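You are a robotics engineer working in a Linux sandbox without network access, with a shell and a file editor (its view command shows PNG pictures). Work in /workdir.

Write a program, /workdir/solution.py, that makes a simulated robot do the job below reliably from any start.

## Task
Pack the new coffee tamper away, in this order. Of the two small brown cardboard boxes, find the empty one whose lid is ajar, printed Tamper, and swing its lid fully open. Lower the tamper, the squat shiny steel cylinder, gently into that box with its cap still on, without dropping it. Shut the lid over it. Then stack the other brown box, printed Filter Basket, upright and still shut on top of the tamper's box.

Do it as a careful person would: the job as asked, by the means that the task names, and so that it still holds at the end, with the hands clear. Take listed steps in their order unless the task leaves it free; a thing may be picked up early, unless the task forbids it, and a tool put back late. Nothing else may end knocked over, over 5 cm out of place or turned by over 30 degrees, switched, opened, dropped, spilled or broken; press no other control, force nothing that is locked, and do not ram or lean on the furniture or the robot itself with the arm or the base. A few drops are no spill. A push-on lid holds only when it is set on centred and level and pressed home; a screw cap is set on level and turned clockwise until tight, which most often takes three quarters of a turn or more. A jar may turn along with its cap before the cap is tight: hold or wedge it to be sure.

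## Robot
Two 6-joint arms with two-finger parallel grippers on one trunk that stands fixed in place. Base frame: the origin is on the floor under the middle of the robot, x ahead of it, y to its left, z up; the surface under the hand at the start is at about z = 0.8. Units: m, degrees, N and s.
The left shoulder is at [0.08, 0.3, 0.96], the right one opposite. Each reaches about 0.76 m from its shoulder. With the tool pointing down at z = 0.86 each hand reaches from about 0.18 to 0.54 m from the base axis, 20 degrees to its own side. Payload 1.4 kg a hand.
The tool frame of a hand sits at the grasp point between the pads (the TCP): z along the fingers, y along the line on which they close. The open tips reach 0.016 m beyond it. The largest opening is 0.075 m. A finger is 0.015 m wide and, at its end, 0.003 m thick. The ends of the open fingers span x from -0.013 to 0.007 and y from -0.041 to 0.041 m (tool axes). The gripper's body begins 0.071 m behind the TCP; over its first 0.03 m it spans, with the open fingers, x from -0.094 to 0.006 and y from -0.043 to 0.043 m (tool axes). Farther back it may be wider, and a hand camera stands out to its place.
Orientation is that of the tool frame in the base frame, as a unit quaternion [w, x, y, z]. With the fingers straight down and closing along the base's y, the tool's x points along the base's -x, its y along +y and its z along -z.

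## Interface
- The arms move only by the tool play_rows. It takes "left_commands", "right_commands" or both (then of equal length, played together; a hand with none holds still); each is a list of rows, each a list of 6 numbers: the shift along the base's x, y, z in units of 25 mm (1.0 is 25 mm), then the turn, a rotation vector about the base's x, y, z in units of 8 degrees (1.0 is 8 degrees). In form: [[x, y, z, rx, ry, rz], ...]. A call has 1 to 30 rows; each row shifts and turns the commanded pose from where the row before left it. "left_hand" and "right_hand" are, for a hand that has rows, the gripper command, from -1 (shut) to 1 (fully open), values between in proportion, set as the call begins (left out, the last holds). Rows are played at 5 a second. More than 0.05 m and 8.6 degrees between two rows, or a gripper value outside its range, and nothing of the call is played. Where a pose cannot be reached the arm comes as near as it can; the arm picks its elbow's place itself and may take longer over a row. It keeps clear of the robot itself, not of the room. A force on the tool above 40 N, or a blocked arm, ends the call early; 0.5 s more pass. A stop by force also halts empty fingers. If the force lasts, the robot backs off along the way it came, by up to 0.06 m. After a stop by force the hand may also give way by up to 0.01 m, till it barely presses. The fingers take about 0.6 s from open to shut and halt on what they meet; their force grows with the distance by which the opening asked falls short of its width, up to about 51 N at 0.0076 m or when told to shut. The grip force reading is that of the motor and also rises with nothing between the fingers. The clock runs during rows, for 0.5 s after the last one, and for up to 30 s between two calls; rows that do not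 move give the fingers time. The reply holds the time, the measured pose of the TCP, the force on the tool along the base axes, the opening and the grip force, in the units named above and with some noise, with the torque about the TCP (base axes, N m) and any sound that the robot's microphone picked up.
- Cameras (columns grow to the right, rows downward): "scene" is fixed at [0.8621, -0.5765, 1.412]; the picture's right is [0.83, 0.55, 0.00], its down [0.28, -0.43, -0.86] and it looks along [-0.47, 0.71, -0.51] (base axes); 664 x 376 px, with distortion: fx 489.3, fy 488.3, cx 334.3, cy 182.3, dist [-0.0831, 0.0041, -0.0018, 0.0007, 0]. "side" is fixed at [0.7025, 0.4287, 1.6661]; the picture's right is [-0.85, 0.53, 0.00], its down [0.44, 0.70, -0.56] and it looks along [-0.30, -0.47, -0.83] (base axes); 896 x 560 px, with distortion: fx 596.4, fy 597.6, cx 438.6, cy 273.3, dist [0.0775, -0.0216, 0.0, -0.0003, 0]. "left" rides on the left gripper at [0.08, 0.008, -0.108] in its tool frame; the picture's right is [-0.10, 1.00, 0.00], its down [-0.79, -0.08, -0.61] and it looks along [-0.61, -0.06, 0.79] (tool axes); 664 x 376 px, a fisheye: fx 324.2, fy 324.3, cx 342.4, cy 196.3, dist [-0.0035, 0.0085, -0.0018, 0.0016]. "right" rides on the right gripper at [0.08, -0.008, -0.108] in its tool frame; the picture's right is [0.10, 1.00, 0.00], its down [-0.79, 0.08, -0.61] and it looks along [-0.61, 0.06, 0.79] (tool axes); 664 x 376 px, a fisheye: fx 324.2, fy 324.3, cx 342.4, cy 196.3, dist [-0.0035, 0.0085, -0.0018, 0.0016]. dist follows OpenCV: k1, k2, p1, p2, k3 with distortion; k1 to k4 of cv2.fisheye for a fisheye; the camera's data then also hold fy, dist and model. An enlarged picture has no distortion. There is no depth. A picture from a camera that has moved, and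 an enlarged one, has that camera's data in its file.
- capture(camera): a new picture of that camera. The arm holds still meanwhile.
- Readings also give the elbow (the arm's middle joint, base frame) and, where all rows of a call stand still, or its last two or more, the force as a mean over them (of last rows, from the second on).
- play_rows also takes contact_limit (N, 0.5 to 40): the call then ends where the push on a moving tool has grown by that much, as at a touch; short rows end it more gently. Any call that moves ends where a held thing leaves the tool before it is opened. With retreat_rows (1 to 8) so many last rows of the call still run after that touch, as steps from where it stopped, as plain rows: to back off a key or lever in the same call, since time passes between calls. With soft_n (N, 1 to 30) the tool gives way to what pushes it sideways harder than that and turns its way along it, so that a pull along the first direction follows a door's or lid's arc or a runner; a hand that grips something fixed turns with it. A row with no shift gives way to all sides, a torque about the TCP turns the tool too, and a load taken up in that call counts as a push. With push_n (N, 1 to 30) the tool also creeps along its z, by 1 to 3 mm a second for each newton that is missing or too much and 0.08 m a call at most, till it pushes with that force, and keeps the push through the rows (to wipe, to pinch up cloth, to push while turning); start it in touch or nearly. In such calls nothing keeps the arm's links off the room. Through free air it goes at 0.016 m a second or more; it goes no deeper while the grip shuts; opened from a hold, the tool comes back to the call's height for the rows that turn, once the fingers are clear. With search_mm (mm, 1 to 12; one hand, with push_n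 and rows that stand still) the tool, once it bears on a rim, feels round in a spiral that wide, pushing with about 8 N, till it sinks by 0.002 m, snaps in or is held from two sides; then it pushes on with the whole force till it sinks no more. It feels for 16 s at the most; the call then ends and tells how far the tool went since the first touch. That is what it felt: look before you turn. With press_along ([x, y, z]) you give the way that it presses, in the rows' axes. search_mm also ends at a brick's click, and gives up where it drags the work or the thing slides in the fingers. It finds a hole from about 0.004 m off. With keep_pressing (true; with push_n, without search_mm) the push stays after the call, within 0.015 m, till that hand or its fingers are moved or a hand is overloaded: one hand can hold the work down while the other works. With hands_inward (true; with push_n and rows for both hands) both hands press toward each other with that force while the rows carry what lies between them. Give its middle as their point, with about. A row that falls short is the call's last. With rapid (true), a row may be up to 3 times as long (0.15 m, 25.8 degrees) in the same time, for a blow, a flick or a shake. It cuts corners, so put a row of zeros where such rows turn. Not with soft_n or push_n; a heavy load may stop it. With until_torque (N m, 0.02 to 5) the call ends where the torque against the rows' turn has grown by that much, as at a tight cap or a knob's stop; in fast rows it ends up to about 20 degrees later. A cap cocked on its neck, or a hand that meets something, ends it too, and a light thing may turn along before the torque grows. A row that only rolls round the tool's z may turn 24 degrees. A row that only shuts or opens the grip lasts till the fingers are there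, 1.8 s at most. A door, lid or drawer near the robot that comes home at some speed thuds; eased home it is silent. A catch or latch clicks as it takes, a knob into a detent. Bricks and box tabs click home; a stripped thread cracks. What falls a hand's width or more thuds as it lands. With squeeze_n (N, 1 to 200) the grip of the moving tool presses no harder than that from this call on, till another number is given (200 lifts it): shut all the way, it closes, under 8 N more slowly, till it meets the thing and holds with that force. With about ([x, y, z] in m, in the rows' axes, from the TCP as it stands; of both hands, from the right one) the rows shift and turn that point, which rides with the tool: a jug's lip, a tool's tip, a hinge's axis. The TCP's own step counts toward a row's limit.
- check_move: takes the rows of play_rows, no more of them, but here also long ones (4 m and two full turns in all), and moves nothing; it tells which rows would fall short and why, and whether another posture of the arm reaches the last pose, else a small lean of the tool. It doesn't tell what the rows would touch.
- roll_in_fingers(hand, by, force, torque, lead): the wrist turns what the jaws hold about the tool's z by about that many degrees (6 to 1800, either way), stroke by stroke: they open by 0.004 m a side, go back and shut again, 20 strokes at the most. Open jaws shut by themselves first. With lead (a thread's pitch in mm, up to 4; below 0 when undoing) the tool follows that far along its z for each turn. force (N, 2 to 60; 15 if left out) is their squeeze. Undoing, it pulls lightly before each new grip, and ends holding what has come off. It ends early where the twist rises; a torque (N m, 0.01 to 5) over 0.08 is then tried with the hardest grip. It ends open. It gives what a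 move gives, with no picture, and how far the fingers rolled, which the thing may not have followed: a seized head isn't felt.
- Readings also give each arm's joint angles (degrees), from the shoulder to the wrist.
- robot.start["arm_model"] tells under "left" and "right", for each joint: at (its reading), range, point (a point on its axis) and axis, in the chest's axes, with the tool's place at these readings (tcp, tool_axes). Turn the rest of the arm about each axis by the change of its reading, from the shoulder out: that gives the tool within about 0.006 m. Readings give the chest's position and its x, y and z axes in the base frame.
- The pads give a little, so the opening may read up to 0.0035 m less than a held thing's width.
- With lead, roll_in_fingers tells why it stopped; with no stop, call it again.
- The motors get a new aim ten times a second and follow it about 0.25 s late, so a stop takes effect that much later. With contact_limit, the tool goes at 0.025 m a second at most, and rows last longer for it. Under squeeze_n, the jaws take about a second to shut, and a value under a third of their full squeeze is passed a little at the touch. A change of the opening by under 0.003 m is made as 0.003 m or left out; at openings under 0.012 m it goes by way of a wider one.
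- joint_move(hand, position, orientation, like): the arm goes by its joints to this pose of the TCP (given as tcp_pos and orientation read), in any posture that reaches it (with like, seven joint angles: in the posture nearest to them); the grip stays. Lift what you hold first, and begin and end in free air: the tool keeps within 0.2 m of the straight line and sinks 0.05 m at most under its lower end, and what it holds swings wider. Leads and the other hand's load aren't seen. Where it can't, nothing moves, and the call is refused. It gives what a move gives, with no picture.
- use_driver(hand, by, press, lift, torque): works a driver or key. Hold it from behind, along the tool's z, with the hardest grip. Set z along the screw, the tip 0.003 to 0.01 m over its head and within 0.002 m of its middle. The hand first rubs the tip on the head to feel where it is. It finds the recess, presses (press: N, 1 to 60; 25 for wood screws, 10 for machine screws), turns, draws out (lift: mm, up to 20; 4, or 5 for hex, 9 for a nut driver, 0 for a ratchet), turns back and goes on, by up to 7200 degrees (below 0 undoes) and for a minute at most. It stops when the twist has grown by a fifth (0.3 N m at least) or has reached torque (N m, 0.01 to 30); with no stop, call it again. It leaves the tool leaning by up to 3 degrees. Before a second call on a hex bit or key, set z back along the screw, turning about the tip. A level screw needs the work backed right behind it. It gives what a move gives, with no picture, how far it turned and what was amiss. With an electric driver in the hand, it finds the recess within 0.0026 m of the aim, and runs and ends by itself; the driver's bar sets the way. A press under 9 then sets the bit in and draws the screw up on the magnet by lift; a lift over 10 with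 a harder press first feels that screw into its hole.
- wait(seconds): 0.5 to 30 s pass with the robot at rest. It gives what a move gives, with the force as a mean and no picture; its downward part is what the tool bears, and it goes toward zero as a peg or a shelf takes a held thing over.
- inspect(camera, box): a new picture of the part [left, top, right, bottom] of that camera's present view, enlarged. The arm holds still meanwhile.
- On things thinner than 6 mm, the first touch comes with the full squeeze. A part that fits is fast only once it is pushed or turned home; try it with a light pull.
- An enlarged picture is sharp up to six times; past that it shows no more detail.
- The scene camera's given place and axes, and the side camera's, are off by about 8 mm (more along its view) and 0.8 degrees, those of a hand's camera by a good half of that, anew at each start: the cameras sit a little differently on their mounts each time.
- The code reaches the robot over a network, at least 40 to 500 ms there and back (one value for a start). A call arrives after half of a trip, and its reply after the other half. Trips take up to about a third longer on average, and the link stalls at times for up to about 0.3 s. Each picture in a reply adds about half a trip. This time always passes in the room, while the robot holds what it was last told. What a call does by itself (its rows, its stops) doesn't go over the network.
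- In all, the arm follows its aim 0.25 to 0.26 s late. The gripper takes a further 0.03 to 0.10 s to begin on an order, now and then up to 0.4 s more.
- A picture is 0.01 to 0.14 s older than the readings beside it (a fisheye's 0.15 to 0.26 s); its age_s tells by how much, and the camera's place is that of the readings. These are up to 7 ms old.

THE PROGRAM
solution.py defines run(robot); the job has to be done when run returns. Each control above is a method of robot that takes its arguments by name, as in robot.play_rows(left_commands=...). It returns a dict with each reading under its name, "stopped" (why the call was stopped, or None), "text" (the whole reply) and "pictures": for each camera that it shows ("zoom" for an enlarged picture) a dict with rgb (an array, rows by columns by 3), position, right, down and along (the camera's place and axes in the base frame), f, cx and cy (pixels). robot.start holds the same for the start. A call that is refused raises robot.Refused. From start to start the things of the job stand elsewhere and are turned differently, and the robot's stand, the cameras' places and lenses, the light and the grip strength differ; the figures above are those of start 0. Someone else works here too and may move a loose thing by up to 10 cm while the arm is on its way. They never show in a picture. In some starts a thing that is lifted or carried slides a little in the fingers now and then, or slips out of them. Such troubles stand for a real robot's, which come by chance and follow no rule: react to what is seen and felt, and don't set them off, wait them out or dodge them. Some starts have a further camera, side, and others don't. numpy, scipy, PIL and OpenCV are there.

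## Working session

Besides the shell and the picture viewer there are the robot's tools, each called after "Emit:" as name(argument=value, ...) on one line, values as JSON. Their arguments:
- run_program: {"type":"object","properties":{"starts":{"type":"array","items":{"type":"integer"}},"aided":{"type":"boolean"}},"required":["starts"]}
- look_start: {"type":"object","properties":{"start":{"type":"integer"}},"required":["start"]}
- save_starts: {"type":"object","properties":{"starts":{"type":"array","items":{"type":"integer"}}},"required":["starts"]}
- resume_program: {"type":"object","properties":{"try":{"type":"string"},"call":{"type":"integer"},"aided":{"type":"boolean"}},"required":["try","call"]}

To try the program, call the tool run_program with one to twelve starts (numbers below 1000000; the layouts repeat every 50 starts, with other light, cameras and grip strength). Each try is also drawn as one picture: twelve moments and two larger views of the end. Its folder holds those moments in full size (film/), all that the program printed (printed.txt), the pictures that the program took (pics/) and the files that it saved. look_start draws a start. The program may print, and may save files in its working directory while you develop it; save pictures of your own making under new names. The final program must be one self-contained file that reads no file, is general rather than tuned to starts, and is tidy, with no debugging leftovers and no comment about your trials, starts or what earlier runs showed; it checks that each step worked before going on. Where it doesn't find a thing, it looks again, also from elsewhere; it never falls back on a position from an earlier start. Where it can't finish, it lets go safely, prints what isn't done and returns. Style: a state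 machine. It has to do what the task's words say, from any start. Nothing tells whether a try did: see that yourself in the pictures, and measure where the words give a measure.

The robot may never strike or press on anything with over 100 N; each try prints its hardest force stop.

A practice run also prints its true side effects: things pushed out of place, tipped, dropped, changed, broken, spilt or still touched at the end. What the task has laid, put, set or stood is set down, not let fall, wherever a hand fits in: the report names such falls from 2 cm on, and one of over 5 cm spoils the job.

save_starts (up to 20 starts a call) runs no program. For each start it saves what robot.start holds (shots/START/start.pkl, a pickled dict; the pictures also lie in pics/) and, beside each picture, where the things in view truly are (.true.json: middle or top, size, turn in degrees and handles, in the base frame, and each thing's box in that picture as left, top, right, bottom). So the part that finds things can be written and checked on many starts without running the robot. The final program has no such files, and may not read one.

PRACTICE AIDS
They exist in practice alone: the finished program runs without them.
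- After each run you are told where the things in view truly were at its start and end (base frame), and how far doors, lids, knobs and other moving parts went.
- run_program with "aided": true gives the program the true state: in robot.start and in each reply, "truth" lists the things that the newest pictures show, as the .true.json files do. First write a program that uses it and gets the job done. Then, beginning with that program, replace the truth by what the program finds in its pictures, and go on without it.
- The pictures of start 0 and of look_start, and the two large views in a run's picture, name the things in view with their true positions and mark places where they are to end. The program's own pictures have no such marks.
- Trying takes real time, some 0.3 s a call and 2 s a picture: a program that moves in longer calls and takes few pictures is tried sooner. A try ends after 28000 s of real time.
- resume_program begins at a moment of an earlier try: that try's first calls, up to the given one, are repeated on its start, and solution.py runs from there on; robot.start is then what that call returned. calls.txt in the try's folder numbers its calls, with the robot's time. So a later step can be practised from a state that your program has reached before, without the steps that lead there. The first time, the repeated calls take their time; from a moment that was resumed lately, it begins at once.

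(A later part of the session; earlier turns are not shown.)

```bash
cd /workdir; cat src/job.py
```

```text
# ---------------------------------------------------------------- the job

class State(Enum):
    PREPARE = auto()
    SURVEY = auto()
    OPEN_LID = auto()
    PICK = auto()
    NUDGE = auto()
    SET_ASIDE = auto()
    LOWER_IN = auto()
    SHUT_LID = auto()
    STACK = auto()
    CHECK = auto()
    RECOVER = auto()
    GIVE_UP = auto()
    DONE = auto()


SURE = 0.54                     # the least merit of a fit that is believed anywhere
WIDE, CLOSE = slack(0.018, 0.011, 3, 6, 6), slack(0.005, 0.004, 1.5, 2, 3)
IN_HAND = slack(0.004, 0.005, 4, 2, 0)
MOST_SETBACKS, MOST_STATES = 4, 80


class Job:
    """A state machine: each state's method does one step, checks it, and returns the next state."""

    def __init__(self, robot):
        self.robot = robot
        readings = dict(robot.start)
        self.arms = [Arm(robot, side, readings) for side in ("left", "right")]
        self.cameras = [name for name in ("side", "scene") if name in robot.start["pictures"]]
        self.box = Thing("tamper box", Box(0.066, 0.068, 0.068))
        self.tamper = Thing("tamper", Tamper(), width=0.049, force=60, weight=5.5,
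                            holds=((0.032, 0.003, 0.0), (0.054, -0.003, 0.3)))
        self.basket = Thing("basket box", Box(0.068, 0.068, 0.064, shut=True), width=0.068, force=14, weight=0.5,
                            holds=((0.034, 0.002, 0.0), (0.046, 0.002, 0.3), (0.046, -0.016, 1.0), (0.05, -0.021, 4.0)))
        self.table = Table([self.box, self.tamper, self.basket])
        self.lid = LID_AJAR
        self.packed = self.lost = False
        self.move = self.grip = None
        self.setbacks = 0

    def run(self):
        state = State.PREPARE
        for count in itertools.count():
            if state is State.DONE:
                return
            if count > MOST_STATES or self.setbacks > MOST_SETBACKS:
                state = State.GIVE_UP
            try:
                state = getattr(self, state.name.lower())()
            except (Setback, self.robot.Refused) as trouble:
                print(f"{state.name}: {trouble}")
                self.setbacks += 1
                state = State.DONE if state is State.GIVE_UP else State.RECOVER

    @property
    def cargo(self):
        return self.basket if self.packed else self.tamper

    @property
    def wanted(self):
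        """The things that are neither packed away nor in the hand."""
        return [thing for thing in self.table.things
                if not (self.packed and thing is self.tamper or self.grip and thing is self.cargo)]

    def missing(self, kind=object):
        return [thing for thing in self.wanted if not thing.pose and isinstance(thing.model, kind)]

    @property
    def stacked(self):
        return bool(self.box.pose and self.basket.pose) and self.off_seat(self.basket) < 0.015

    def next_step(self):
        if not self.packed:
            return State.PICK if self.box.pose.lid > LID_OPEN else State.OPEN_LID
        if self.stacked:
            return State.CHECK
        return State.PICK if self.box.pose.lid < LID_SHUT else State.SHUT_LID

    def seat(self, thing):
        """Where a thing belongs, in the frame of the tamper's box."""
        return self.box.model.seat(thing is self.tamper)

    def off_seat(self, thing):
        return np.linalg.norm(self.box.pose.local(thing.pose.p) - self.seat(thing))

    # ---- states

    def prepare(self):
        for arm in self.arms:
            arm.line(raised(arm.pose, 0.085), opening=MAX_OPENING, hold=3)
            arm.calibrate()
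            self.park(arm)
        return State.SURVEY

    def survey(self):
        """Finds the things with the fixed cameras and, where those don't show them, with the hands' cameras."""
        before = {thing: thing.pose for thing in self.table.things}
        for thing in self.wanted:
            thing.pose = None
        views = []
        for view, enlarge in self.overviews():
            views.append(view)
            self.find(view, enlarge, before)
        if not self.grip:
            self.table.forget()
        for view in views:
            self.table.carve(view, 0.45 if view.fisheye else 2.0)
        missing = self.missing()
        self.lost = bool(missing)
        for thing in missing:
            thing.pose = before[thing]
        if missing and self.grip:
            return self.replan(direct=False)
        if missing:
            raise Setback("can't find the " + " or the ".join(thing.name for thing in missing))
        return self.replan() if self.grip else self.next_step()

    def open_lid(self):
        self.swing_lid(True)
        if self.box.pose.lid < LID_OPEN:
            raise Setback("the lid is not fully open")
        return self.next_step()

    def shut_lid(self):
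        self.swing_lid(False)
        if self.box.pose.lid > LID_SHUT:
            raise Setback("the lid is not shut")
        return self.next_step()

    def pick(self):
        thing = self.cargo
        move = self.close_in(thing, self.plan_move)
        if not move and thing is self.basket:
            return State.NUDGE
        if not move:
            raise Setback("no arm can get at the tamper")
        self.move = move
        move.arm.set_fingers(0, thing.force)
        if not self.fingers_hold():
            raise Setback(f"the fingers missed the {thing.name}")
        self.watch(move.arm, thing, CLOSE)
        self.note_grip()
        return self.delivery()

    def nudge(self):
        """Turns the basket box where it stands so far off that the fingers can only take it face on."""
        thing = self.basket
        nudge = self.close_in(thing, lambda: plan_nudge(self.table, self.arms, thing))
        if not nudge:
            raise Setback("no arm can get at the basket box")
        arm, start = nudge.arm, nudge.arm.pose
        arm.line(thing.pose.tool(nudge.end), 0.015)
        arm.line(start, 0.04)
        arm.line(drawn_back(start, FAR))
        thing.pose = thing.pose.moved(np.r_[0, 0, 0, nudge.turn * UP, 0])
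        self.watch(arm, thing, slack(0.015, 0.005, 2, 12, 0))
        return State.PICK

    def set_aside(self):
        """Stands the thing on a free place of the table, to be taken anew from there."""
        arm, place = self.move.arm, self.move.place
        self.travel(arm, self.over(place, 0.03))
        self.check_grip()
        self.set_down(self.over(place, 0.0), 0.018)
        self.let_go(MAX_OPENING)
        arm.line(drawn_back(arm.pose, FAR))
        self.watch(arm, self.cargo, WIDE)
        return self.next_step()

    def lower_in(self):
        arm, tamper, box = self.move.arm, self.tamper, self.box
        rim = box.model.height
        self.bring_over(rim + 0.02)
        for height in rim + np.array([0.012, 0.007, 0.007, 0.007, 0.007]):
            arm.reach(self.over(box.pose, height), 0.03, np.eye(3) / [0.0008, 0.0008, 0.003])
            box.pose = self.table.sight(self.check_grip(), box, box.pose, slack(0.003, 0.003, 1, 1, 1))
            if box.pose.merit < 0.45:
                raise Setback("the box isn't under the hand")
            if height < rim + 0.01 and np.linalg.norm((self.over(box.pose, height)[0] - arm.pose[0])[:2]) < 0.0012:
                break
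        for depth in (0.0, 0.007, 0.018, 0.04):
            arm.line(self.over(box.pose, rim - depth), 0.015)
            if arm.lag[2] < -0.0055 or np.linalg.norm(arm.lag[:2]) > 0.005:
                arm.relax()
                raise Setback("the tamper has met the rim")
        self.set_down(self.over(box.pose, self.seat(tamper)[2]), 0.007)
        self.let_go(tamper.width + RELEASE)
        self.slip_out()
        arm.line(drawn_back(arm.pose, NEAR), opening=MAX_OPENING)
        view = arm.look()
        tamper.pose = None
        self.watch(arm, box, CLOSE, view)
        self.find_seated(view, tamper)
        if not self.packed:
            raise Setback("the tamper doesn't show in its box")
        return self.next_step()

    def stack(self):
        arm, top = self.move.arm, self.seat(self.basket)[2]
        self.bring_over(top + 0.022)
        self.check_grip()
        arm.reach(self.over(self.box.pose, top + 0.012), 0.03, np.eye(3) / [0.002, 0.002, 0.003])
        self.set_down(self.over(self.box.pose, top), 0.007)
        self.let_go(MAX_OPENING)
        arm.line(drawn_back(arm.pose, NEAR), 0.03)
        arm.line(drawn_back(arm.pose, NEAR))
        self.watch(arm, self.basket, CLOSE)
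        if not self.stacked:
            raise Setback("the basket box doesn't stand on the other")
        return State.CHECK

    def check(self):
        """With the hands clear, looks whether the stack still stands."""
        for arm in self.arms:
            self.park(arm)
        verdicts = []
        for camera in self.cameras:
            view = self.enlarged(camera, self.overview(camera), self.basket.pose.p - 0.02 * UP)
            verdicts.append(self.table.sight(view, self.basket, self.basket.pose.upright(), WIDE))
            if verdicts[-1].merit > self.basket.model.trust:
                break
        else:
            if any(pose.seen > 0.7 for pose in verdicts):
                raise Setback("the stack doesn't show any more")
        print("The tamper is packed, its box is shut, and the basket box stands on it.")
        return State.DONE

    def recover(self):
        """Draws back, keeping hold of what is still held, so that the table can be surveyed again."""
        if self.grip and self.fingers_hold():
            arm = self.move.arm
            height = max(TABLE_Z + 0.12 - self.carried().p[2], 0.005)
            arm.play([arm.pose] * 4 + straight(arm.pose, raised(arm.pose, height), 0.05), load=self.cargo.weight)
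            self.travel(arm, arm.aside())
            self.check_grip(keep=False)
            return State.SURVEY
        self.grip = None
        for arm in self.arms:
            if not arm.resting:
                arm.relax(load=0.0)
                arm.set_fingers(MAX_OPENING if arm.opening > 0.02 else 0.0, 5)
                arm.line(drawn_back(arm.pose, 0.05), 0.05)
                self.park(arm)
        return State.SURVEY

    def give_up(self):
        steps = ["open the tamper's box", "lower the tamper into it", "shut its lid", "stack the basket box on it"]
        done = 2 + (self.lid < LID_SHUT) if self.packed else int(self.lid > LID_OPEN)
        print("Not done: " + "; ".join(steps[done:]) + ".")
        if self.grip and self.fingers_hold():
            self.replan(direct=False)
            self.set_aside()
        self.grip = None
        self.recover()
        return State.DONE

    # ---- finding things

    def overview(self, camera):
        return self.masked(self.robot.capture(camera=camera)["pictures"][camera])

    def masked(self, pic):
        view = View(pic)
        for arm in self.arms:
            arm.mask(view)
        return view

    def enlarged(self, camera, view, place):
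        half = 0.12 * view.scale(place) * np.array([view.w / view.h, 1])
        size = np.array([view.w, view.h])
        corner = np.clip(view.pixels(place + 0.05 * UP) - half, 0, size - 2 * half)
        box = np.r_[corner, corner + 2 * half].astype(int).tolist()
        return self.masked(self.robot.inspect(camera=camera, box=box)["pictures"]["zoom"])

    def overviews(self):
        """Views of the table, each with a means to enlarge a place, till all that is wanted has been found."""
        for camera in self.cameras:
            view = self.overview(camera)
            yield view, partial(self.enlarged, camera, view)
        for arm in self.arms:
            for distance, tilt in ((0.28, 18), (0.38, 35), (0.48, 45)):
                if self.grip or not self.missing():
                    break
                self.travel(arm, arm.lookout(-0.45, distance, 1.01, tilt))
                view = arm.look()
                yield view, lambda place: view
            if not self.grip:
                self.park(arm)

    def find(self, view, enlarge, before):
        """Looks closer for the things that have no pose: at their last ones, which before holds, then elsewhere."""
        def free(place):
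            return all(np.linalg.norm((thing.pose.p - place)[:2]) > 0.05 for thing in self.table.things if thing.pose)

        for thing in self.missing():
            if before[thing] and free(before[thing].p):
                place = np.r_[before[thing].p[:2], TABLE_Z]
                pose = recognise(enlarge(place), thing.model, place, [before[thing].yaw], self.lids(thing, True))
                if pose.merit > SURE + 0.1 and free(pose.p):
                    self.believe(thing, pose)
        for kind in (Box, Tamper):
            things, found = self.missing(kind), []
            for place in filter(free, things[0].model.candidates(view) if things else []):
                found += self.identify(enlarge(place), place, things, before)
                if all(any(rank > 0.72 and thing is other for rank, _, other in found) for thing in things):
                    break
            for _, pose, thing in sorted(found, key=lambda entry: -entry[0]):
                if not thing.pose and free(pose.p):
                    self.believe(thing, pose)
            if kind is Box and self.box.pose and self.cargo in self.missing() and self.move:
                self.find_seated(enlarge(self.box.pose.p + self.seat(self.cargo)), self.cargo)

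    def lids(self, thing, unsure):
        """The angles at which a thing's lid is looked for."""
        if thing is not self.box:
            return [0.0]
        return [self.lid, *np.radians(range(150, -1, -25))] if unsure else [self.lid]

    def identify(self, view, place, things, before):
        """Rank, pose and thing for what may stand at a place. Two shut boxes are told apart by their last places."""
        found = []
        for thing in things:
            pose = recognise(view, thing.model, place, thing.model.yaws, self.lids(thing, self.lost))
            if pose.merit > SURE and (thing is not self.box or self.packed or pose.lid > LID_RAISED):
                way = np.linalg.norm((pose.p - before[thing].p)[:2]) if before[thing] else 0.0
                found.append((pose.rank - max(way - 0.1, 0), pose, thing))
        return sorted(found, key=lambda entry: -entry[0])[:1]

    def find_seated(self, view, thing):
        """Looks for the thing where it belongs: in the box or on it."""
        box = self.box.pose
        pose = self.table.sight(view, thing, Pose(box.at(self.seat(thing)), box.R), slack(0.003, 0.004, 2, 2, 0))
        if pose.merit > thing.model.trust:
            thing.pose = pose
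            if thing is self.tamper and self.off_seat(thing) < 0.009:
                self.packed, thing.pose = True, None

    def believe(self, thing, pose):
        thing.pose = pose
        if thing is self.box:
            self.lid = pose.lid

    def watch(self, arm, thing, sigma, view=None):
        """Takes a thing's pose from the hand's camera and returns how far it is from the last one."""
        view, prior = view or arm.look(), thing.pose.upright()
        pose = self.table.sight(view, thing, thing.pose if sigma is CLOSE else prior, sigma)
        if pose.merit < thing.model.trust:
            raise Setback(f"the {thing.name} isn't where it was last seen")
        self.believe(thing, pose)
        self.table.carve(view, 0.35)
        return np.linalg.norm((pose.upright().p - prior.p)[:2]) + 0.05 * abs(wrap(pose.yaw - prior.yaw))

    # ---- moving the hands

    def park(self, arm):
        if not arm.resting:
            arm.play(self.table.route(arm, arm.rest))

    def travel(self, arm, pose):
        for other in self.arms:
            if other is not arm:
                self.park(other)
        if np.linalg.norm(pose[0] - arm.pose[0]) < 0.03 and np.linalg.norm(turn_between(arm.pose[1], pose[1])) < 0.2:
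            path = straight(arm.pose, pose, 0.08)
        else:
            path = self.table.route(arm, pose, self.grip and (self.cargo, self.grip.at(self.cargo.model.hull())))
        load = self.cargo.weight if self.grip else 0.0
        arm.play([arm.pose] * (5 if load > arm.load else 0) + path, load=load)

    def look_closer(self, thing):
        """Takes a thing's pose anew from the nearer hand."""
        arm = min(self.arms, key=lambda arm: arm.distance_to(thing.pose.p))
        distance = np.clip(arm.distance_to(thing.pose.p) - 0.1, 0.25, 0.56)
        heading = arm.heading_to(thing.pose.p) * arm.outward
        self.travel(arm, arm.lookout(heading, distance, 0.96, np.interp(distance, [0.25, 0.56], [10, 50])))
        self.watch(arm, thing, WIDE)

    def plan_move(self):
        """The best move for the cargo; none if it is awkward and turning the basket box would help."""
        move = MovePlanner(self.table, self.arms, self.cargo, self.box).plan()
        awkward = move and self.packed and move.cost > 12
        return None if awkward and plan_nudge(self.table, self.arms, self.basket) else move

    def close_in(self, thing, planner):
        """Plans a grasp or push and brings the hand to its beginning, looking again on the way. Returns the plan."""
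        for _ in range(4):
            plan = planner() or self.look_closer(thing) or planner()
            if not plan:
                return None
            arm = plan.arm
            self.travel(arm, drawn_back(thing.pose.upright().tool(plan.entry(thing.pose.lid)), FAR))
            if abs(arm.opening - plan.opening) > 0.003:
                arm.set_fingers(plan.opening, 5)
            if self.watch(arm, thing, WIDE) < 0.012:
                break
        first = thing.pose
        for stage, within in ((partial(plan.hover, thing.model), [0.004, 0.001, 0.004]), (plan.entry, [0.002] * 3)):
            for _ in range(3):
                pose = thing.pose.tool(stage(thing.pose.lid))
                tolerance = pose[1] / within
                arm.reach(pose, 0.04, tolerance)
                thing.pose = first
                if self.watch(arm, thing, CLOSE) > 0.015:
                    raise Setback(f"the {thing.name} has moved")
                if np.linalg.norm((thing.pose.tool(stage(thing.pose.lid))[0] - arm.pose[0]) @ tolerance) < 1.4:
                    break
        return plan

    def swing_lid(self, opens):
        box = self.box
        stroke = self.close_in(box, lambda: plan_stroke(self.table, self.arms, box, opens))
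        if not stroke:
            raise Setback("no arm can get at the lid")
        arm, lids = stroke.arm, stroke.angles(box.pose.lid)
        for part in np.array_split(lids, 1 + len(lids) // 8):
            corners = [arm.pose] + [box.pose.tool(stroke.at(lid)) for lid in part]
            arm.play([pose for a, b in zip(corners, corners[1:]) for pose in straight(a, b, 0.025)], hold=0)
            self.lid = box.pose.lid = part[-1]
        if not opens:
            arm.touch_down(0.028)
            arm.relax()
        self.lid = box.pose.lid = np.radians(150 if opens else 0)
        clear = box.pose.tool(stroke.entry(box.pose.lid))
        arm.line(clear, 0.03)
        arm.line(drawn_back(clear, 0.05))
        self.watch(arm, box, slack(0.008, 0.004, 3, 5, 12))

    # ---- carrying

    def fingers_hold(self):
        return -0.006 < self.move.arm.opening - self.cargo.width < 0.012

    def note_grip(self):
        (p, R), pose = self.move.arm.pose, self.cargo.pose
        self.grip = Pose((pose.p - p) @ R, R.T @ pose.R)

    def carried(self):
        p, R = self.move.arm.pose
        return Pose(p + R @ self.grip.p, R @ self.grip.R)

    def over(self, place, height):
        """The tool pose at which the held thing is this high over a place, turned as planned."""
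        R = about_z(self.move.turn) @ self.grip.R.T
        return place.tool((height * UP - R @ self.grip.p, R))

    def check_grip(self, keep=True):
        """Sees how the thing sits in the fingers now, and returns the view."""
        thing, view = self.cargo, self.move.arm.look()
        if not self.fingers_hold():
            raise Setback(f"the {thing.name} has slipped out of the fingers")
        for sigma in (IN_HAND, 3 * IN_HAND):
            thing.pose = fit(view, thing.model, self.carried(), sigma)
            if thing.pose.merit > thing.model.trust:
                self.note_grip()
                return view
        thing.pose = self.carried()
        if keep:
            raise Setback(f"can't make out how the {thing.name} sits in the fingers")

    def replan(self, direct=True):
        move = MovePlanner(self.table, self.arms, self.cargo, self.box).plan(self.move, direct)
        if move is None:
            raise Setback(f"no place to take the {self.cargo.name} to")
        self.move = move
        return self.delivery()

    def delivery(self):
        return State.SET_ASIDE if self.move.place else State.STACK if self.packed else State.LOWER_IN

    def bring_over(self, height):
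        """Looks at the box from beside it, then brings the held thing over it, this high above its foot."""
        arm, box = self.move.arm, self.box
        p, R = self.over(box.pose.upright(), height + 0.005)
        sides = [side * 0.08 * unit(R[:, 1] * [1, 1, 0]) for side in (1, -1)]
        side = min(sides, key=lambda s: np.linalg.norm(p + s - arm.pose[0]) + (arm.kin.inverse(p + s, R)[1] < 0.03)
                   + 2 * (box.pose.lid > LID_OPEN and s @ box.pose.R[:, 0] < -0.04))
        self.travel(arm, (p + side, R))
        if self.watch(arm, box, WIDE, self.check_grip()) > 0.03:
            raise Setback("the box has moved")
        arm.line(self.over(box.pose, height), 0.06)

    def set_down(self, pose, doubt):
        """Lowers the tool to within doubt of the pose, then on till the held thing stands."""
        self.move.arm.line(raised(pose, doubt), 0.025)
        if not self.move.arm.touch_down(2 * doubt + 0.008):
            raise Setback(f"nothing bears the {self.cargo.name}")

    def slip_out(self):
        """Lifts the barely opened fingers out of the box; if it comes along, tries again with them less open."""
        arm, box, down = self.move.arm, self.box, self.move.arm.pose
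        for opening in (self.tamper.width + 0.0005, self.tamper.width - 0.0005, None):
            arm.line(raised(down, 0.022), 0.03)
            halfway = Pose(box.pose.p + 0.008 * UP, box.pose.R, box.pose.lid)
            if fit(arm.look(), box.model, halfway, slack(0.003, 0.009, 2, 2, 2)).p[2] - box.pose.p[2] < 0.011:
                return
            arm.line(down, 0.02)
            if opening is None:
                raise Setback("the fingers stick in the box")
            arm.set_fingers(0, 5)
            arm.set_fingers(opening, 2)

    def let_go(self, opening):
        arm = self.move.arm
        arm.relax(load=0.0)
        self.cargo.pose, self.grip = self.carried(), None
        arm.set_fingers(opening)


def run(robot):
    Job(robot).run()
```

```bash
cd /workdir; cat src/arm.py
```

```text
# ---------------------------------------------------------------- the hand's shape (tool axes, metres)

MAX_OPENING = 0.075
TIP = np.array([-0.001, 0.0, 0.016])
FINGER_OUTLINE = np.array([[-43.4, 1.9, -27.0], [-7.8, 0.4, 15.7], [5.5, 0.2, 16.0], [5.5, 3.0, 16.1],
                           [6.2, 7.4, -11.6], [7.0, 23.7, -52.9]]) / 1000
FINGER_SECTIONS = np.array([[16, -7.8, 5.5, 3.0], [-11.6, -31, 6.2, 11.0], [-27, -44, 6.5, 15.5],
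                            [-53, -85, 7, 24], [-68, -94, 7, 25]]) / 1000     # z, least x, most x, thickness
HAND_BLOCKS = [block_points([-0.094, -0.045, -0.092], [0.006, 0.045, -0.068], 4),
               block_points([-0.072, -0.028, -0.19], [-0.016, 0.028, -0.092]),
               np.linspace([-0.015, 0, -0.12], [0.07, 0, -0.12], 6),
               block_points([0.068, -0.018, -0.132], [0.095, 0.018, -0.104])]    # body, wrist, stalk, camera
LINK_RADIUS = 0.045


def finger_points(opening, side, heights):
    """Points round one finger at the given tool z."""
    low, high, thick = (np.interp(-heights, -FINGER_SECTIONS[:, 0], FINGER_SECTIONS[:, i]) for i in (1, 2, 3))
    return np.array([[x, side * (opening / 2 + y), z] for z, a, b, t in zip(heights, low, high, thick)
                     for x in np.linspace(a, b, 2 + int((b - a) / 0.015)) for y in (0, t)])


@lru_cache(64)
def hand_shape(opening):
    """Points on the hand, and the room that each needs."""
    heights = np.r_[0.016:-0.03:-0.007, -0.04:-0.07:-0.014]
    fingers = np.vstack([finger_points(opening, side, heights) for side in (1, -1)])
    rest = np.vstack(HAND_BLOCKS)
    return np.vstack([fingers, rest]), np.r_[np.where(fingers[:, 2] > -0.03, -0.002, 0.002), np.full(len(rest), 0.008)]


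def pointing(heading, tilt):
    """Tool orientation leaning from straight down toward a heading, the fingers closing across it."""
    return about_z(heading) @ rotvec([0, -tilt, 0]) @ np.diag([-1.0, 1, -1])


def drawn_back(pose, by):
    """The tool pose drawn back along the fingers and a little upward."""
    p, R = pose
    return p + min(0.3 * by, 0.01) * UP - by * R[:, 2], R


def raised(pose, by):
    return pose[0] + by * UP, pose[1]


def eased(rows):
    """Fractions of a way, in steps that grow and shrink gently."""
    steps = np.r_[0.3, 0.7, np.ones(rows - 2), 0.7, 0.3] if rows > 2 else np.ones(rows)
    return np.cumsum(steps) / steps.sum()


def straight(start, end, speed):
    """One pose a row along the line between two poses; speed in metres a second."""
    shift, turn = end[0] - start[0], turn_between(start[1], end[1])
    rows = math.ceil(max(np.linalg.norm(shift) / (0.2 * speed), np.linalg.norm(turn) / 0.09, 0.5))
    return [(start[0] + s * shift, rotvec(s * turn) @ start[1]) for s in eased(rows)]


# ---------------------------------------------------------------- arms

class Setback(Exception):
    """A step did not go as it should."""


class Kinematics:
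    """Forward and inverse kinematics from the robot's own arm model."""

    def __init__(self, model, chest):
        used = [i for i, axis in enumerate(model["axis"]) if np.linalg.norm(axis) > 0.5]
        self.rest = np.radians(model["at"])[used]
        self.limits = np.radians(model["range"])[used].T
        self.points = np.array(model["point"])[used] + chest
        self.axes = unit(np.array(model["axis"])[used])
        self.tcp = np.array(model["tcp"]) + chest
        self.tool = Rot.from_matrix(np.array(model["tool_axes"]).T).as_matrix()
        P, A = self.points, self.axes
        wrist = P[5] + A[5] * ((P[4] - P[5]) @ A[5])
        self.base = P[0]
        self.wrist = (wrist - self.tcp) @ self.tool
        self.shoulder = np.hypot(*(P[1] - P[0])[:2]), P[1, 2]
        self.links = [np.linalg.norm(d) for d in (P[2] - P[1], P[3] - P[2], wrist - P[3])]
        self.zero = self._angles(self.tcp, self.tool)[0]
        self.signs = np.array([np.sign((self._angles(*self.forward(self.rest + 0.05 * e)[:2])[0] - self.zero) @ e)
                               for e in np.eye(6)])

    def forward(self, q):
        """Tool position and orientation, and a point on each joint's axis with its direction."""
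        R, t, points, axes = np.eye(3), np.zeros(3), [], []
        for axis, point, angle in zip(self.axes, self.points, q - self.rest):
            points.append(R @ point + t)
            axes.append(R @ axis)
            turn = rotvec(axis * angle)
            t, R = t + R @ (point - turn @ point), R @ turn
        return R @ self.tcp + t, R @ self.tool, np.array(points), np.array(axes)

    def _angles(self, p, R):
        upper, fore, drop = self.links
        x, y, z = p + R @ self.wrist - [self.base[0], self.base[1], self.shoulder[1]]
        heading = math.atan2(y, x)
        out = np.array([math.cos(heading), math.sin(heading), 0])
        across = np.array([-out[1], out[0], 0])
        pitch = math.atan2(R[2, 2], R[:, 2] @ out)
        r, z = math.hypot(x, y) - self.shoulder[0] - drop * math.cos(pitch), z - drop * math.sin(pitch)
        spare = upper + fore - math.hypot(r, z)
        span = upper + fore - max(spare, 0.003)
        bend = math.acos(max((span ** 2 - upper ** 2 - fore ** 2) / (2 * upper * fore), -1))
        lift = math.atan2(z, r) + math.atan2(fore * math.sin(bend), upper + fore * math.cos(bend))
        swing = math.asin(min(max(R[:, 2] @ across, -1), 1))
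        roll = math.atan2(R[:, 0] @ across, R[:, 1] @ across)
        return np.array([heading, lift, bend, wrap(pitch - lift + bend), swing, roll]), spare

    def inverse(self, p, R):
        """The nearest joint angles, and the room left to the limits (radians; below 0 is out of reach)."""
        angles, spare = self._angles(p, R)
        q = self.rest + self.signs * wrap(angles - self.zero)
        room = min((q - self.limits[0]).min(), (self.limits[1] - q).min(), (spare - 0.003) * 10)
        return np.clip(q, self.limits[0] + 0.02, self.limits[1] - 0.02), room


class Arm:
    """One arm with its hand and camera. Its commands make up for the joints' give and friction."""

    STIFFNESS = np.array([80.0, 80, 80, 10, 10, 10])
    FRICTION = np.radians([0.18, 0.55, 0.28, 0.27, 0.24, 0.24])
    SCATTER = np.radians([0.07, 0.08, 0.16, 0.16, 0.12, 0.1])

    def __init__(self, robot, side, readings):
        self.robot, self.side, self.readings = robot, side, readings
        self.kin = Kinematics(readings["arm_model"][side], np.array(readings["chest position"]))
        self.mount = np.zeros(6)
        self.load, self.drag, self.target = 0.0, np.zeros(6), self.pose
        self.outward = np.sign(self.kin.base[1])
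        self.rest = self.lookout(0.1, 0.21, 0.99, 25)

    def lookout(self, heading, distance, z, tilt):
        """A tool pose high over the table; the heading counts away from the other arm, the tilt is in degrees."""
        R = about_z(heading * self.outward)
        return np.r_[(self.kin.base + distance * R[:, 0])[:2], z], R @ pointing(0, np.radians(tilt))

    def aside(self):
        """The present tool pose, swung away from the middle of the table and drawn in if it is far out."""
        p, R = self.pose
        heading = 0.25 * self.outward
        place = self.kin.base + min(self.distance_to(p), 0.48) * about_z(heading)[:, 0]
        return np.r_[place[:2], p[2]], about_z(heading - self.heading_to(p)) @ R

    @property
    def resting(self):
        return np.linalg.norm(self.pose[0] - self.rest[0]) < 0.03

    @property
    def pose(self):
        orientation = np.roll(self.readings[f"{self.side}_orientation"], -1)
        return np.array(self.readings[f"{self.side}_tcp_pos"]), Rot.from_quat(orientation).as_matrix()

    @property
    def opening(self):
        return self.readings[f"{self.side}_opening"]

    @property
    def lag(self):
        """From where the tool is to where it was sent."""
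        return self.target[0] - self.pose[0]

    def heading_to(self, point):
        return math.atan2(point[1] - self.kin.base[1], point[0] - self.kin.base[0])

    def distance_to(self, point):
        return np.linalg.norm((point - self.kin.base)[..., :2], axis=-1)

    def joints(self, pose):
        return self.kin.forward(self.kin.inverse(*pose)[0])[2]

    def shape(self, pose, opening):
        """Points on the hand and along the forearm at this pose, and the room that each needs."""
        points, room = hand_shape(round(opening, 3))
        joints = self.joints(pose)
        links = np.vstack([np.linspace(joints[2], joints[3], 6), joints[4]])
        return np.vstack([pose[0] + points @ pose[1].T, links]), np.r_[room, np.full(len(links), LINK_RADIUS)]

    # ---- moving

    def _command(self, q):
        """The pose to command so that the joints come to rest at q."""
        p, _, points, axes = self.kin.forward(q)
        torque = (axes * np.cross(p - points, self.load * UP)).sum(1)
        q = np.clip(q + torque / self.STIFFNESS + self.drag * self.FRICTION, *self.kin.limits)
        return self.kin.forward(q)[:2]

    def play(self, poses, start=None, load=None, opening=None, hold=1, **options):
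        """Goes through the poses, one a row, taking up or giving off a load (N) in the first six."""
        q = self.kin.inverse(*(start or self.pose))[0]
        p0, R0 = self._command(q)
        rows = []
        loads = np.interp(range(len(poses)), [-1, 5], [self.load, self.load if load is None else load])
        for pose, self.load in zip(poses, loads):
            q, before = self.kin.inverse(*pose)[0], q
            self.drag = np.clip(self.drag + (q - before) / 0.0015, -1, 1)
            p, R = self._command(q)
            row = np.r_[(p - p0) / 0.025, np.degrees(turn_between(R0, R)) / 8]
            parts = 1 + int(max(np.linalg.norm(row[:3]) / 1.9, np.linalg.norm(row[3:]) / 1.05))
            rows += [(row / parts).tolist()] * parts
            p0, R0, self.target = p, R, pose
        rows += [[0.0] * 6] * hold
        if opening is not None:
            options[f"{self.side}_hand"] = float(np.clip(2 * opening / MAX_OPENING - 1, -1, 1))
        for first in range(0, len(rows), 30):
            reply = self.robot.play_rows(**{f"{self.side}_commands": rows[first:first + 30]}, **options)
            self.readings.update(reply)
            if reply["stopped"]:
                self.load, self.drag, self.target = 0.0, np.zeros(6), self.pose
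                raise Setback(f"the {self.side} arm {reply['stopped']}")

    def line(self, pose, speed=0.08, **options):
        self.play(straight(self.pose, pose, speed), **options)

    def trim(self):
        """A small step toward the target by as few joints as will do, as each joint that moves adds scatter."""
        target, q = self.target, self.kin.inverse(*self.pose)[0]
        p, _, points, axes = self.kin.forward(q)
        J, steps = np.cross(axes, p - points).T, []
        for used in itertools.product((0, 1), repeat=6):
            if 1 <= sum(used) <= 3:
                step = used * np.linalg.lstsq(np.vstack([J * used, 0.05 * np.eye(6)]), np.r_[self.lag, np.zeros(6)], rcond=None)[0]
                scatter = used * self.SCATTER * np.where(step * self.drag < 0, 1.5, 1) + 0.2 * abs(step)
                steps.append((np.sum((J @ step - self.lag) ** 2) + np.sum((J * scatter) ** 2) + np.sum((0.1 * step) ** 2), step))
        self.play([self.kin.forward(q + 0.85 * min(steps, key=lambda s: s[0])[1])[:2]], hold=2)
        self.target = target

    def reach(self, pose, speed, tolerance):
        """Goes to the pose and takes up what the joints leave of the way, till the tolerance's length of it is 1."""
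        if np.linalg.norm(pose[0] - self.pose[0]) > 0.005 or np.linalg.norm(turn_between(self.pose[1], pose[1])) > 0.02:
            self.line(pose, speed)
        self.target = pose
        for count in range(6):
            if np.linalg.norm(self.lag) > (0.008 if count > 1 else 0.016):
                self.relax()
                raise Setback(f"something is in the way of the {self.side} hand")
            if np.linalg.norm(self.lag @ tolerance) < 1:
                break
            self.trim()

    def touch_down(self, most):
        """Sinks in short steps, by this much at the most, and tells whether something bears the tool."""
        for _ in range(round(most / 0.0025)):
            z = self.pose[0][2]
            self.play(straight(self.target, raised(self.target, -0.0025), 0.006), start=self.target, hold=2)
            if z - self.pose[0][2] < 0.001 and self.lag[2] < -0.0045:
                return True
        return False

    def relax(self, load=None):
        """Stops pressing on whatever keeps the tool from its target."""
        self.play([(self.target[0] - s * self.lag, self.target[1]) for s in eased(4)], start=self.target, load=load)

    def swing(self, pose, speed):
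        """Poses from here to a pose along which every joint turns evenly, so all are within reach."""
        q0, q1 = self.kin.inverse(*self.pose)[0], self.kin.inverse(*pose)[0]
        rows = max(np.linalg.norm(pose[0] - self.pose[0]) / (0.2 * speed), abs(q1 - q0).max() / (0.7 * speed), 1)
        return [self.kin.forward(q0 + s * (q1 - q0))[:2] for s in np.r_[0, eased(math.ceil(rows))]]

    def set_fingers(self, opening, force=200):
        self.play([], opening=opening, hold=7 if opening == 0 else 4, squeeze_n=force)

    # ---- seeing

    def picture(self):
        return self.robot.capture(camera=self.side)["pictures"][self.side]

    def look(self):
        p, R = self.pose
        view = View(self.picture(), self.mount, p)
        for side in (1, -1):
            for top, bottom in zip(FINGER_SECTIONS[:, 0], FINGER_SECTIONS[1:, 0]):
                view.block(p + finger_points(self.opening, side, np.linspace(top, bottom, 3)) @ R.T)
        view.block(p + block_points([-0.094, -0.07, -0.075], [0.007, 0.07, -0.064], 6) @ R.T)
        return view

    def mask(self, view):
        """Marks what this arm hides in another camera's view."""
        (p, R), joints = self.pose, self.joints(self.pose)
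        ball = 0.05 * unit(block_points([-1] * 3, [1] * 3, 4))
        for a, b in zip(joints, joints[1:]):
            view.block(np.vstack([a + ball, b + ball]))
        fingers = [finger_points(self.opening, side, FINGER_SECTIONS[:, 0]) for side in (1, -1)]
        for part in HAND_BLOCKS + fingers:
            view.block(p + part @ R.T, round(0.015 * view.scale(p)))

    def calibrate(self):
        """Finds how the camera really sits on the hand from the open fingers' outline."""
        parts = [segment(*(FINGER_OUTLINE[i:i + 2] + [0, self.opening / 2, 0]) * [1, side, 1], 0.003, 0.001)
                 for side in (1, -1) for i in range(len(FINGER_OUTLINE) - 1)]
        pic, (p, R) = self.picture(), self.pose
        P, T = (np.vstack(x) @ R.T for x in zip(*parts))
        P, feat = P + p, features(pic["rgb"], 0.8)
        sigma = np.array([0.0027, 0.0027, 0.005, 0.004, 0.004, 0.005])
        results = []
        for shift in block_points([-0.004, -0.004, -0.007], [0.004, 0.004, 0.007]):
            x = np.r_[shift, 0, 0, 0]
            for reach in (8, 5, 3, 2):
                uv, n = View(pic, x).normals(P, T)
                offset, strength = find_edges(feat, uv, n, reach, np.full(len(P), STEP))
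                A = np.array([((View(pic, x + 1e-5 * e).pixels(P) - uv) * n).sum(1) / 1e-5 for e in np.eye(6)]).T
                trust, dx = strength / (strength + 0.05), np.zeros(6)
                for _ in range(5):
                    w = 2 * trust / (1 + ((offset - A @ dx) / (0.25 * reach)) ** 2)
                    dx = np.linalg.solve(A.T @ (w[:, None] * A) + np.diag(sigma ** -2), A.T @ (w * offset) - x / sigma ** 2)
                x = x + dx
            results.append((w.mean() / 2, x))
        support, self.mount = max(results, key=lambda r: r[0])
        return support
```

```bash
cd /workdir; cat src/plan.py
```

```text
# ---------------------------------------------------------------- what stands on the table

class Thing:
    """A thing of the job: its model, how it is held, and where it was last seen."""

    def __init__(self, name, model, width=0.0, force=0.0, weight=0.0, holds=()):
        self.name, self.model, self.pose = name, model, None
        self.width, self.force, self.weight, self.holds = width, force, weight, holds


class Table:
    """The things of the job, and how high everything else on the table may be."""

    SPACE = GRID + np.arange(0, 0.111, 0.01)[:, None, None, None] * UP

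    def __init__(self, things):
        self.things = things
        self.forget()

    def forget(self):
        self.empty, self.taken = np.zeros((2,) + self.SPACE.shape[:3], bool)
        self.clutter = np.zeros(GRID.shape[:2])

    def carve(self, view, within=2.0):
        """Space is empty where a camera sees bare table through it; what stays taken may be filled."""
        bare = cv2.morphologyEx(view.bare.astype(np.uint8), cv2.MORPH_CLOSE, disc(1))
        bare, shown = view.sample(cv2.erode(bare, disc(2)) > 0, self.SPACE)
        shown &= np.linalg.norm(GRID - view.p, axis=-1) < within
        self.empty |= shown & bare
        known = [thing for thing in self.things if thing.pose]
        for thing in known:
            view = view.without([thing.pose.at(thing.model.hull(thing.pose.lid))], round(0.02 * view.scale(thing.pose.p)))
        self.taken |= shown & ~bare & view.sample(view.bare, self.SPACE)[1]
        self.clutter = 0.01 * np.cumprod(self.taken & ~self.empty, 0).sum(0)
        for thing in known:
            self.clutter[np.linalg.norm((GRID - thing.pose.p)[..., :2], axis=-1) < 0.055] = 0
        front_edge = np.argmax(self.empty[0].sum(1) > 2 * (self.clutter > 0).sum(1) + 10)
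        self.clutter[:front_edge + 4] = 0

    def sight(self, view, thing, prior, sigma):
        """Fits a thing in a view, leaving out what other things hide of it."""
        def depth(points):
            return np.linalg.norm(points.mean(0) - view.p)
        screens = [other.pose.at(points) for other in self.things if other.pose and other is not thing
                   for points in other.model.screens(other.pose.lid)]
        middle = prior.at([[0, 0, thing.model.height / 2]])
        return fit(view.without([s for s in screens if depth(s) < depth(middle) - 0.005]), thing.model, prior, sigma)

    def gaps(self, points, room, skip=()):
        """The least spare room of the points (..., n, 3) to the table top and the things on it."""
        flat = points.reshape(-1, 3)
        distances = [thing.model.distance(thing.pose.local(flat), thing.pose.lid) for thing in self.things
                     if thing.pose and thing not in skip]
        return (np.min(distances + [flat[:, 2] - TABLE_Z], 0).reshape(points.shape[:-1]) - room).min(-1)

    @staticmethod
    def crowding(heights, points, room):
        """How deep the points (..., n, 3) reach under these heights over GRID."""
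        cell = ((points - GRID[0, 0])[..., :2] / CELL).round().astype(int)
        i, j = (np.clip(cell[..., k], 0, heights.shape[k] - 1) for k in (0, 1))
        return np.maximum(heights[i, j] - (points[..., 2] - room - TABLE_Z), 0).max(-1)

    def free_places(self):
        """Places of bare table with room around them, and the radius of that room."""
        free = self.empty[0].astype(np.uint8)
        for thing in self.things:
            if thing.pose:
                cells = (thing.pose.at(thing.model.hull(thing.pose.lid)) - GRID[0, 0])[:, [1, 0]] / CELL
                cv2.fillConvexPoly(free, cv2.convexHull(cells.round().astype(np.int32)), 0)
        room = cv2.distanceTransform(np.pad(free, 1), cv2.DIST_L2, 5)[1:-1, 1:-1] * CELL
        coarse = np.s_[::8, ::8]
        wanted = (room[coarse] > 0.055) & WORK_AREA[coarse]
        return GRID[coarse][wanted], room[coarse][wanted]

    def cost(self, arm, poses, opening, near):
        """How awkward these tool poses are; infinite if one is out of reach or collides.
        near pairs the things that the hand may come close to with their poses, or with None if it may touch them."""
        solved = [arm.kin.inverse(*pose) for pose in poses]
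        reach = min(room for _, room in solved)
        if reach < 0.02:
            return np.inf
        shapes = [arm.shape(pose, opening) for pose in poses]
        points, room = np.array([points for points, _ in shapes]), shapes[0][1]
        for thing, pose in near:
            if pose and (thing.model.distance(pose.local(points.reshape(-1, 3)), pose.lid) < np.tile(room, len(poses))).any():
                return np.inf
        gap = self.gaps(points, room, [thing for thing, _ in near]).min()
        if gap < 0:
            return np.inf
        swing, roll = abs(solved[0][0] - arm.kin.rest)[4:]
        return ((0.1 / reach) ** 2 + (max(0.025 - gap, 0) / 0.012) ** 2 + 0.3 * swing ** 2 + 0.1 * roll ** 2
                + self.crowding(self.clutter, points, room).max() / 0.02)

    def route(self, arm, goal, load=None):
        """Poses to the goal that pass over what stands between; load is (thing, points in the tool's frame)."""
        speed = 0.1 if load else 0.15
        path = arm.swing(goal, speed)
        lifts, needed = np.arange(0, 0.2, 0.01), []
        heights = cv2.dilate(self.clutter, disc(7)) + 0.025
        for p, R in path:
            points, room = arm.shape((p, R), MAX_OPENING)
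            if load:
                points, room = np.vstack([points, p + load[1] @ R.T]), np.r_[room, np.zeros(len(load[1]))]
            points = points + lifts[:, None, None] * UP
            clear = (self.gaps(points, room, load[:1] if load else ()) > 0.026) & (self.crowding(heights, points, room) == 0)
            needed.append(lifts[np.argmax(clear) if clear[-1] else -1])
        along = np.arange(len(path)) * 0.2 * speed
        lifts = (np.array(needed) - 0.7 * np.maximum(abs(along - along[:, None]) - 0.03, 0)).max(1)
        path = [raised(pose, lift) for pose, lift in zip(path, lifts)]
        return straight(arm.pose, path[0], 0.6 * speed) + path[1:] + straight(path[-1], goal, 0.6 * speed)


# ---------------------------------------------------------------- planning a move of a thing

FAR, NEAR = 0.088, 0.035       # how far the hand stands back for its first and its second look
RELEASE = 0.0025               # how far the fingers open inside the box
TILTS = np.radians(np.r_[-18:40:6, 40:62:3, 63:73:2])


def grasp(heading, tilt, hold):
    """The tool's pose in a thing's frame; hold is the fingertips' (height, shift along the heading)."""
    R = pointing(heading, tilt)
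    ahead = hold[1] + 0.009 * math.sin(tilt)
    tip = np.array([ahead * math.cos(heading), ahead * math.sin(heading), hold[0] + 0.0066 * abs(math.sin(tilt))])
    return tip - R @ TIP, R


class Move:
    """A way to hold a thing (arm, tilt, hold) and the heading of the grasp; then how far the thing is to be turned
    against its seat, which is a free place on the table, or None for the tamper's box."""

    def __init__(self, cost, way, heading, turn, place):
        self.cost, self.way, self.heading, self.turn, self.place = cost, way, heading, turn, place
        self.arm, self.opening = way[0], MAX_OPENING

    def entry(self, lid):
        return grasp(self.heading, *self.way[1:])

    def hover(self, model, lid):
        """Just above the thing: from here a finger that misses lands on its top and doesn't push it away."""
        return raised(self.entry(lid), model.height + 0.007 - self.way[2][0])


class MovePlanner:
    """Finds how to bring a thing into or onto the box, if need be by way of a free place nearer by."""

    def __init__(self, table, arms, thing, box):
        self.table, self.arms, self.thing, self.box = table, arms, thing, box
        self.into = isinstance(thing.model, Tamper)
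        self.ways = [(arm, tilt, hold) for arm in arms for tilt in TILTS for hold in thing.holds]

    def best_heading(self, way, pose, headings, lift, opening, near=()):
        """The least cost and its heading; headings maps each to a cost of its own."""
        arm, tilt, hold = way
        results = []
        for heading, extra in headings.items():
            tool = pose.tool(grasp(heading, tilt, hold))
            poses = [tool, raised(tool, lift), drawn_back(tool, FAR)]
            results.append((extra + self.table.cost(arm, poses, opening, [(self.thing, pose), *near]), heading))
        return min(results, default=(np.inf, 0.0))

    def on_table(self, way, pose):
        if self.into:
            headings = way[0].heading_to(pose.p) - pose.yaw + np.radians([0, -12, 12, -24, 24])
        else:
            headings = np.radians([0, 90, 180, 270])
        return self.best_heading(way, pose, dict.fromkeys(headings, way[2][2]), 0.035, MAX_OPENING)

    def at_box(self, way):
        _, tilt, hold = way
        box, model = self.box.pose.standing(), self.box.model
        pose = Pose(box.at(model.seat(self.into)), box.R)
        if not self.into:
            headings = dict.fromkeys(np.radians([0, 90, 180, 270]), 0.0)
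            return self.best_heading(way, pose, headings, 0.03, MAX_OPENING, [(self.box, box)])
        if hold[0] < Tamper.shoulder or tilt > np.radians(45):
            return np.inf, 0.0
        room = {heading: self.finger_room(grasp(heading, tilt, hold)) for heading in np.radians(range(0, 360, 45))}
        headings = {heading: (max(0.002 - spare, 0) / 0.0012) ** 2 + ((tilt - 0.25) / 0.35) ** 2
                    for heading, spare in room.items() if spare > 0}
        return self.best_heading(way, pose, headings, 0.08, self.thing.width, [(self.box, box)])

    def finger_room(self, tool):
        """The room between the box's walls and the fingers as they let go of the tamper in it."""
        model, heights = self.box.model, np.arange(0.016, -0.012, -0.001)
        fingers = np.vstack([finger_points(self.thing.width + RELEASE, side, heights) for side in (1, -1)])
        x, y, z = (model.seat(True) + tool[0] + fingers @ tool[1].T).T
        return np.minimum(model.a - abs(x), model.b - abs(y))[z < model.height].min() - model.WALL

    def plan(self, begun=None, direct=True):
        """The best move, or None; begun is a move whose grasp is already made."""
        start = self.thing.pose.standing()
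        picks = {begun.way: (0.0, begun.heading)} if begun else {way: self.on_table(way, start) for way in self.ways}
        ends = {way: self.at_box(way) for way in self.ways}
        moves = [self.move(way, picks[way], ends[way], None) for way in picks if direct]
        first, second = (sorted(costs, key=lambda way: costs[way][0])[:4] for costs in (picks, ends))
        if np.isfinite(picks[first[0]][0] + ends[second[0]][0]):
            moves += self.by_way_of_table(first, second, picks, ends)
        return min((move for move in moves if move), key=lambda move: move.cost, default=None)

    @staticmethod
    def move(way, pick, end, place, extra=0.0):
        cost = pick[0] + end[0] + extra + 0.3 * way[0].resting
        if np.isfinite(cost):
            return Move(cost, way, pick[1], end[1] - pick[1], place)

    def by_way_of_table(self, first, second, picks, ends):
        """Moves to a free place from which the thing can be taken anew and brought to the box."""
        spots, rooms = self.table.free_places()
        detour = np.linalg.norm(spots - self.thing.pose.p, axis=1) + np.linalg.norm(spots - self.box.pose.p, axis=1)
        extra = 1.0 + detour + np.maximum(0.1 - rooms, 0) / 0.04
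        stretch = np.maximum(first[0][0].distance_to(spots), second[0][0].distance_to(spots))
        for i in np.argsort(extra + 20 * np.maximum(stretch - 0.48, 0))[:8]:
            for yaw in np.radians([0] if self.into else [0, 30, 60]):
                place = Pose(spots[i], about_z(yaw))
                onward = min(self.on_table(way, place)[0] + ends[way][0] for way in second)
                for way in first:
                    yield self.move(way, picks[way], self.on_table(way, place), place, extra[i] + onward - way[2][2])


# ---------------------------------------------------------------- planning a push that turns a far box

SKEW_LEFT = np.radians(14)      # turning a box further than this pushes it off more than it gains


def skew(arm, pose):
    """How far a box's nearest face is turned away from facing the arm."""
    return wrap(pose.yaw - arm.heading_to(pose.p), np.pi / 2)


class Nudge:
    """Tool poses, in a box's frame, of a push near its nearest corner that turns a face toward the arm."""

    opening = 0.0

    def __init__(self, arm, thing, tilt):
        heading, off = arm.heading_to(thing.pose.p) - thing.pose.yaw, skew(arm, thing.pose)
        side = np.sign(off)
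        self.arm, self.turn = arm, side * SKEW_LEFT - off
        touch = about_z(heading + off) @ [-thing.model.a - 0.004, side * (thing.model.b - 0.009), 0.026]
        way = about_z(heading + off + self.turn / 2 + 0.45 * side)[:, 0]
        R = pointing(heading, tilt)
        self.start, self.end = ((touch + by * way - R @ TIP, R) for by in (-0.008, 0.09 * abs(self.turn)))

    def entry(self, lid):
        return self.start

    def hover(self, model, lid):
        return drawn_back(self.start, NEAR)


def plan_nudge(table, arms, thing):
    """The easiest push for the nearer arm, or None."""
    arm, box = min(arms, key=lambda arm: arm.distance_to(thing.pose.p)), thing.pose.standing()

    def cost(nudge):
        poses = [drawn_back(nudge.start, FAR), nudge.start]
        return max(table.cost(arm, [box.tool(pose) for pose in poses], 0.0, [(thing, box)]),
                   table.cost(arm, [box.tool(nudge.end)], 0.0, [(thing, None)]))

    if abs(skew(arm, box)) < SKEW_LEFT + 0.1:
        return None
    nudge = min((Nudge(arm, thing, tilt) for tilt in np.radians(range(44, 64, 2))), key=cost)
    return nudge if np.isfinite(cost(nudge)) else None


# ---------------------------------------------------------------- planning a stroke that swings the lid

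class Stroke:
    """Tool poses, in the box's frame, at which a finger just touches the lid to open it or to shut it."""

    def __init__(self, box, arm, R, opening, opens):
        self.box, self.arm, self.R, self.opening, self.opens = box, arm, R, opening, opens
        self.push = np.array([-1.0 if opens else 1.0, 0, 0])
        sides = [1, -1] if opening == 0 else [-np.sign(R[:, 1] @ self.push)]
        finger = np.vstack([finger_points(opening, side, np.array([0.016, -0.0116, -0.02])) for side in sides]) @ R.T
        outline = np.stack([finger @ self.push, finger[:, 2]], 1)
        outline = outline[ConvexHull(outline).vertices]
        outline = np.roll(outline, -outline[:, 1].argmin(), 0)
        self.front, self.heights = outline[:outline[:, 1].argmax() + 1].T
        self.corner = self.heights[(self.front - 1.5 * self.heights).argmax()]
        self.middle = (R @ (TIP + [0, np.mean(sides) * opening / 2, 0]))[1]
        rise = np.diff(np.interp(self.corner + np.array([0.002, 0.018]), self.heights, self.front))[0]
        self.overhang = math.atan2(rise, 0.016)

    def at(self, lid, back=0.0):
        """The finger rises faster than the edge that it pushes, so that friction helps and the box stays down."""
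        fold, edge = self.box.lid_edges(lid)
        degrees = np.degrees(lid)
        if self.opens:
            z = edge[2] - np.interp(degrees, [44, 100, 115, 150], [0.022, 0.007, 0.007, 0.012]) - self.corner
            z = max(z, self.box.height + 0.005 - self.heights[0])
        else:
            z = fold[2] - np.interp(degrees, [0, 40, 90, 150], [0, 0.008, 0.012, 0.02])
            z -= np.interp(degrees, [30, 80], [self.heights[0], self.corner])
        section = np.vstack([np.linspace(self.box.hinge, fold, 128), np.linspace(fold, edge, 20)])
        front = np.interp(section[:, 2] - z, self.heights, self.front, left=-1.0)
        return self.push * (min((section @ self.push - front).min(), 0.2) - back) + [0, -self.middle, z], self.R

    def angles(self, lid):
        end = np.radians(156 if self.opens else 6)
        return np.linspace(lid, end, 2 + int(abs(end - lid) / 0.06))

    def entry(self, lid):
        pose = self.at(max(lid, 0.1), 0.006 * min(lid, 1.0))
        return pose if self.opens else raised(pose, 0.006 * max(math.cos(lid), 0))

    def hover(self, model, lid):
        return drawn_back(self.entry(lid), NEAR)


def plan_stroke(table, arms, thing, opens):
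    """The stroke that pushes the lid most squarely and leaves the arm the most room."""
    box, options = thing.pose.standing(), []
    for arm in arms:
        for lean, tilt, cant, turn in itertools.product(np.radians([0, -35, 35, -50, 50]), np.radians(range(-10, 71, 8)),
                                                        (0, 0.25, 0.5) if opens else (0, -0.25), (0, 1, 2, 3)):
            heading = arm.heading_to(box.p) - box.yaw + lean
            R = about_z(heading) @ rotvec([0, -tilt, 0]) @ about_z(turn * np.pi / 2 - heading) @ pointing(0, 0)
            R = rotvec([0, cant, 0]) @ R
            if arm.kin.inverse(box.at([0, 0, 0.1]), box.R @ R)[1] < -0.3:
                continue
            for opening in (0.0, MAX_OPENING)[:1 + turn % 2]:
                stroke = Stroke(thing.model, arm, R, opening, opens)
                cost = (max(stroke.overhang + 0.17, 0) / (0.15 if opens else 0.3)) ** 2
                cost += (max(-0.4 - stroke.overhang, 0) / 0.25) ** 2 + (tilt / 1.1) ** 2
                cost += abs(cant) + 0.3 * abs(lean) + 0.3 * (turn % 2 == 0) + 0.3 * arm.resting
                options.append((cost, len(options), stroke))
    best, least = None, np.inf
    for cost, _, stroke in sorted(options):
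        if cost > least:
            break
        lids = stroke.angles(box.lid)
        moments = [(lid, [stroke.at(lid)]) for lid in np.linspace(lids[0], lids[-1], 7)]
        moments += [(lid, [drawn_back(stroke.entry(lid), by) for by in (0, 0.02, FAR)]) for lid in (lids[0], lids[-1])]
        worst = 0.0
        for lid, poses in moments:
            near = [(thing, Pose(box.p, box.R, lid))]
            worst = max(worst, table.cost(stroke.arm, [box.tool(pose) for pose in poses], stroke.opening, near))
            if cost + worst >= least:
                break
        else:
            best, least = stroke, cost + worst
    return best
```

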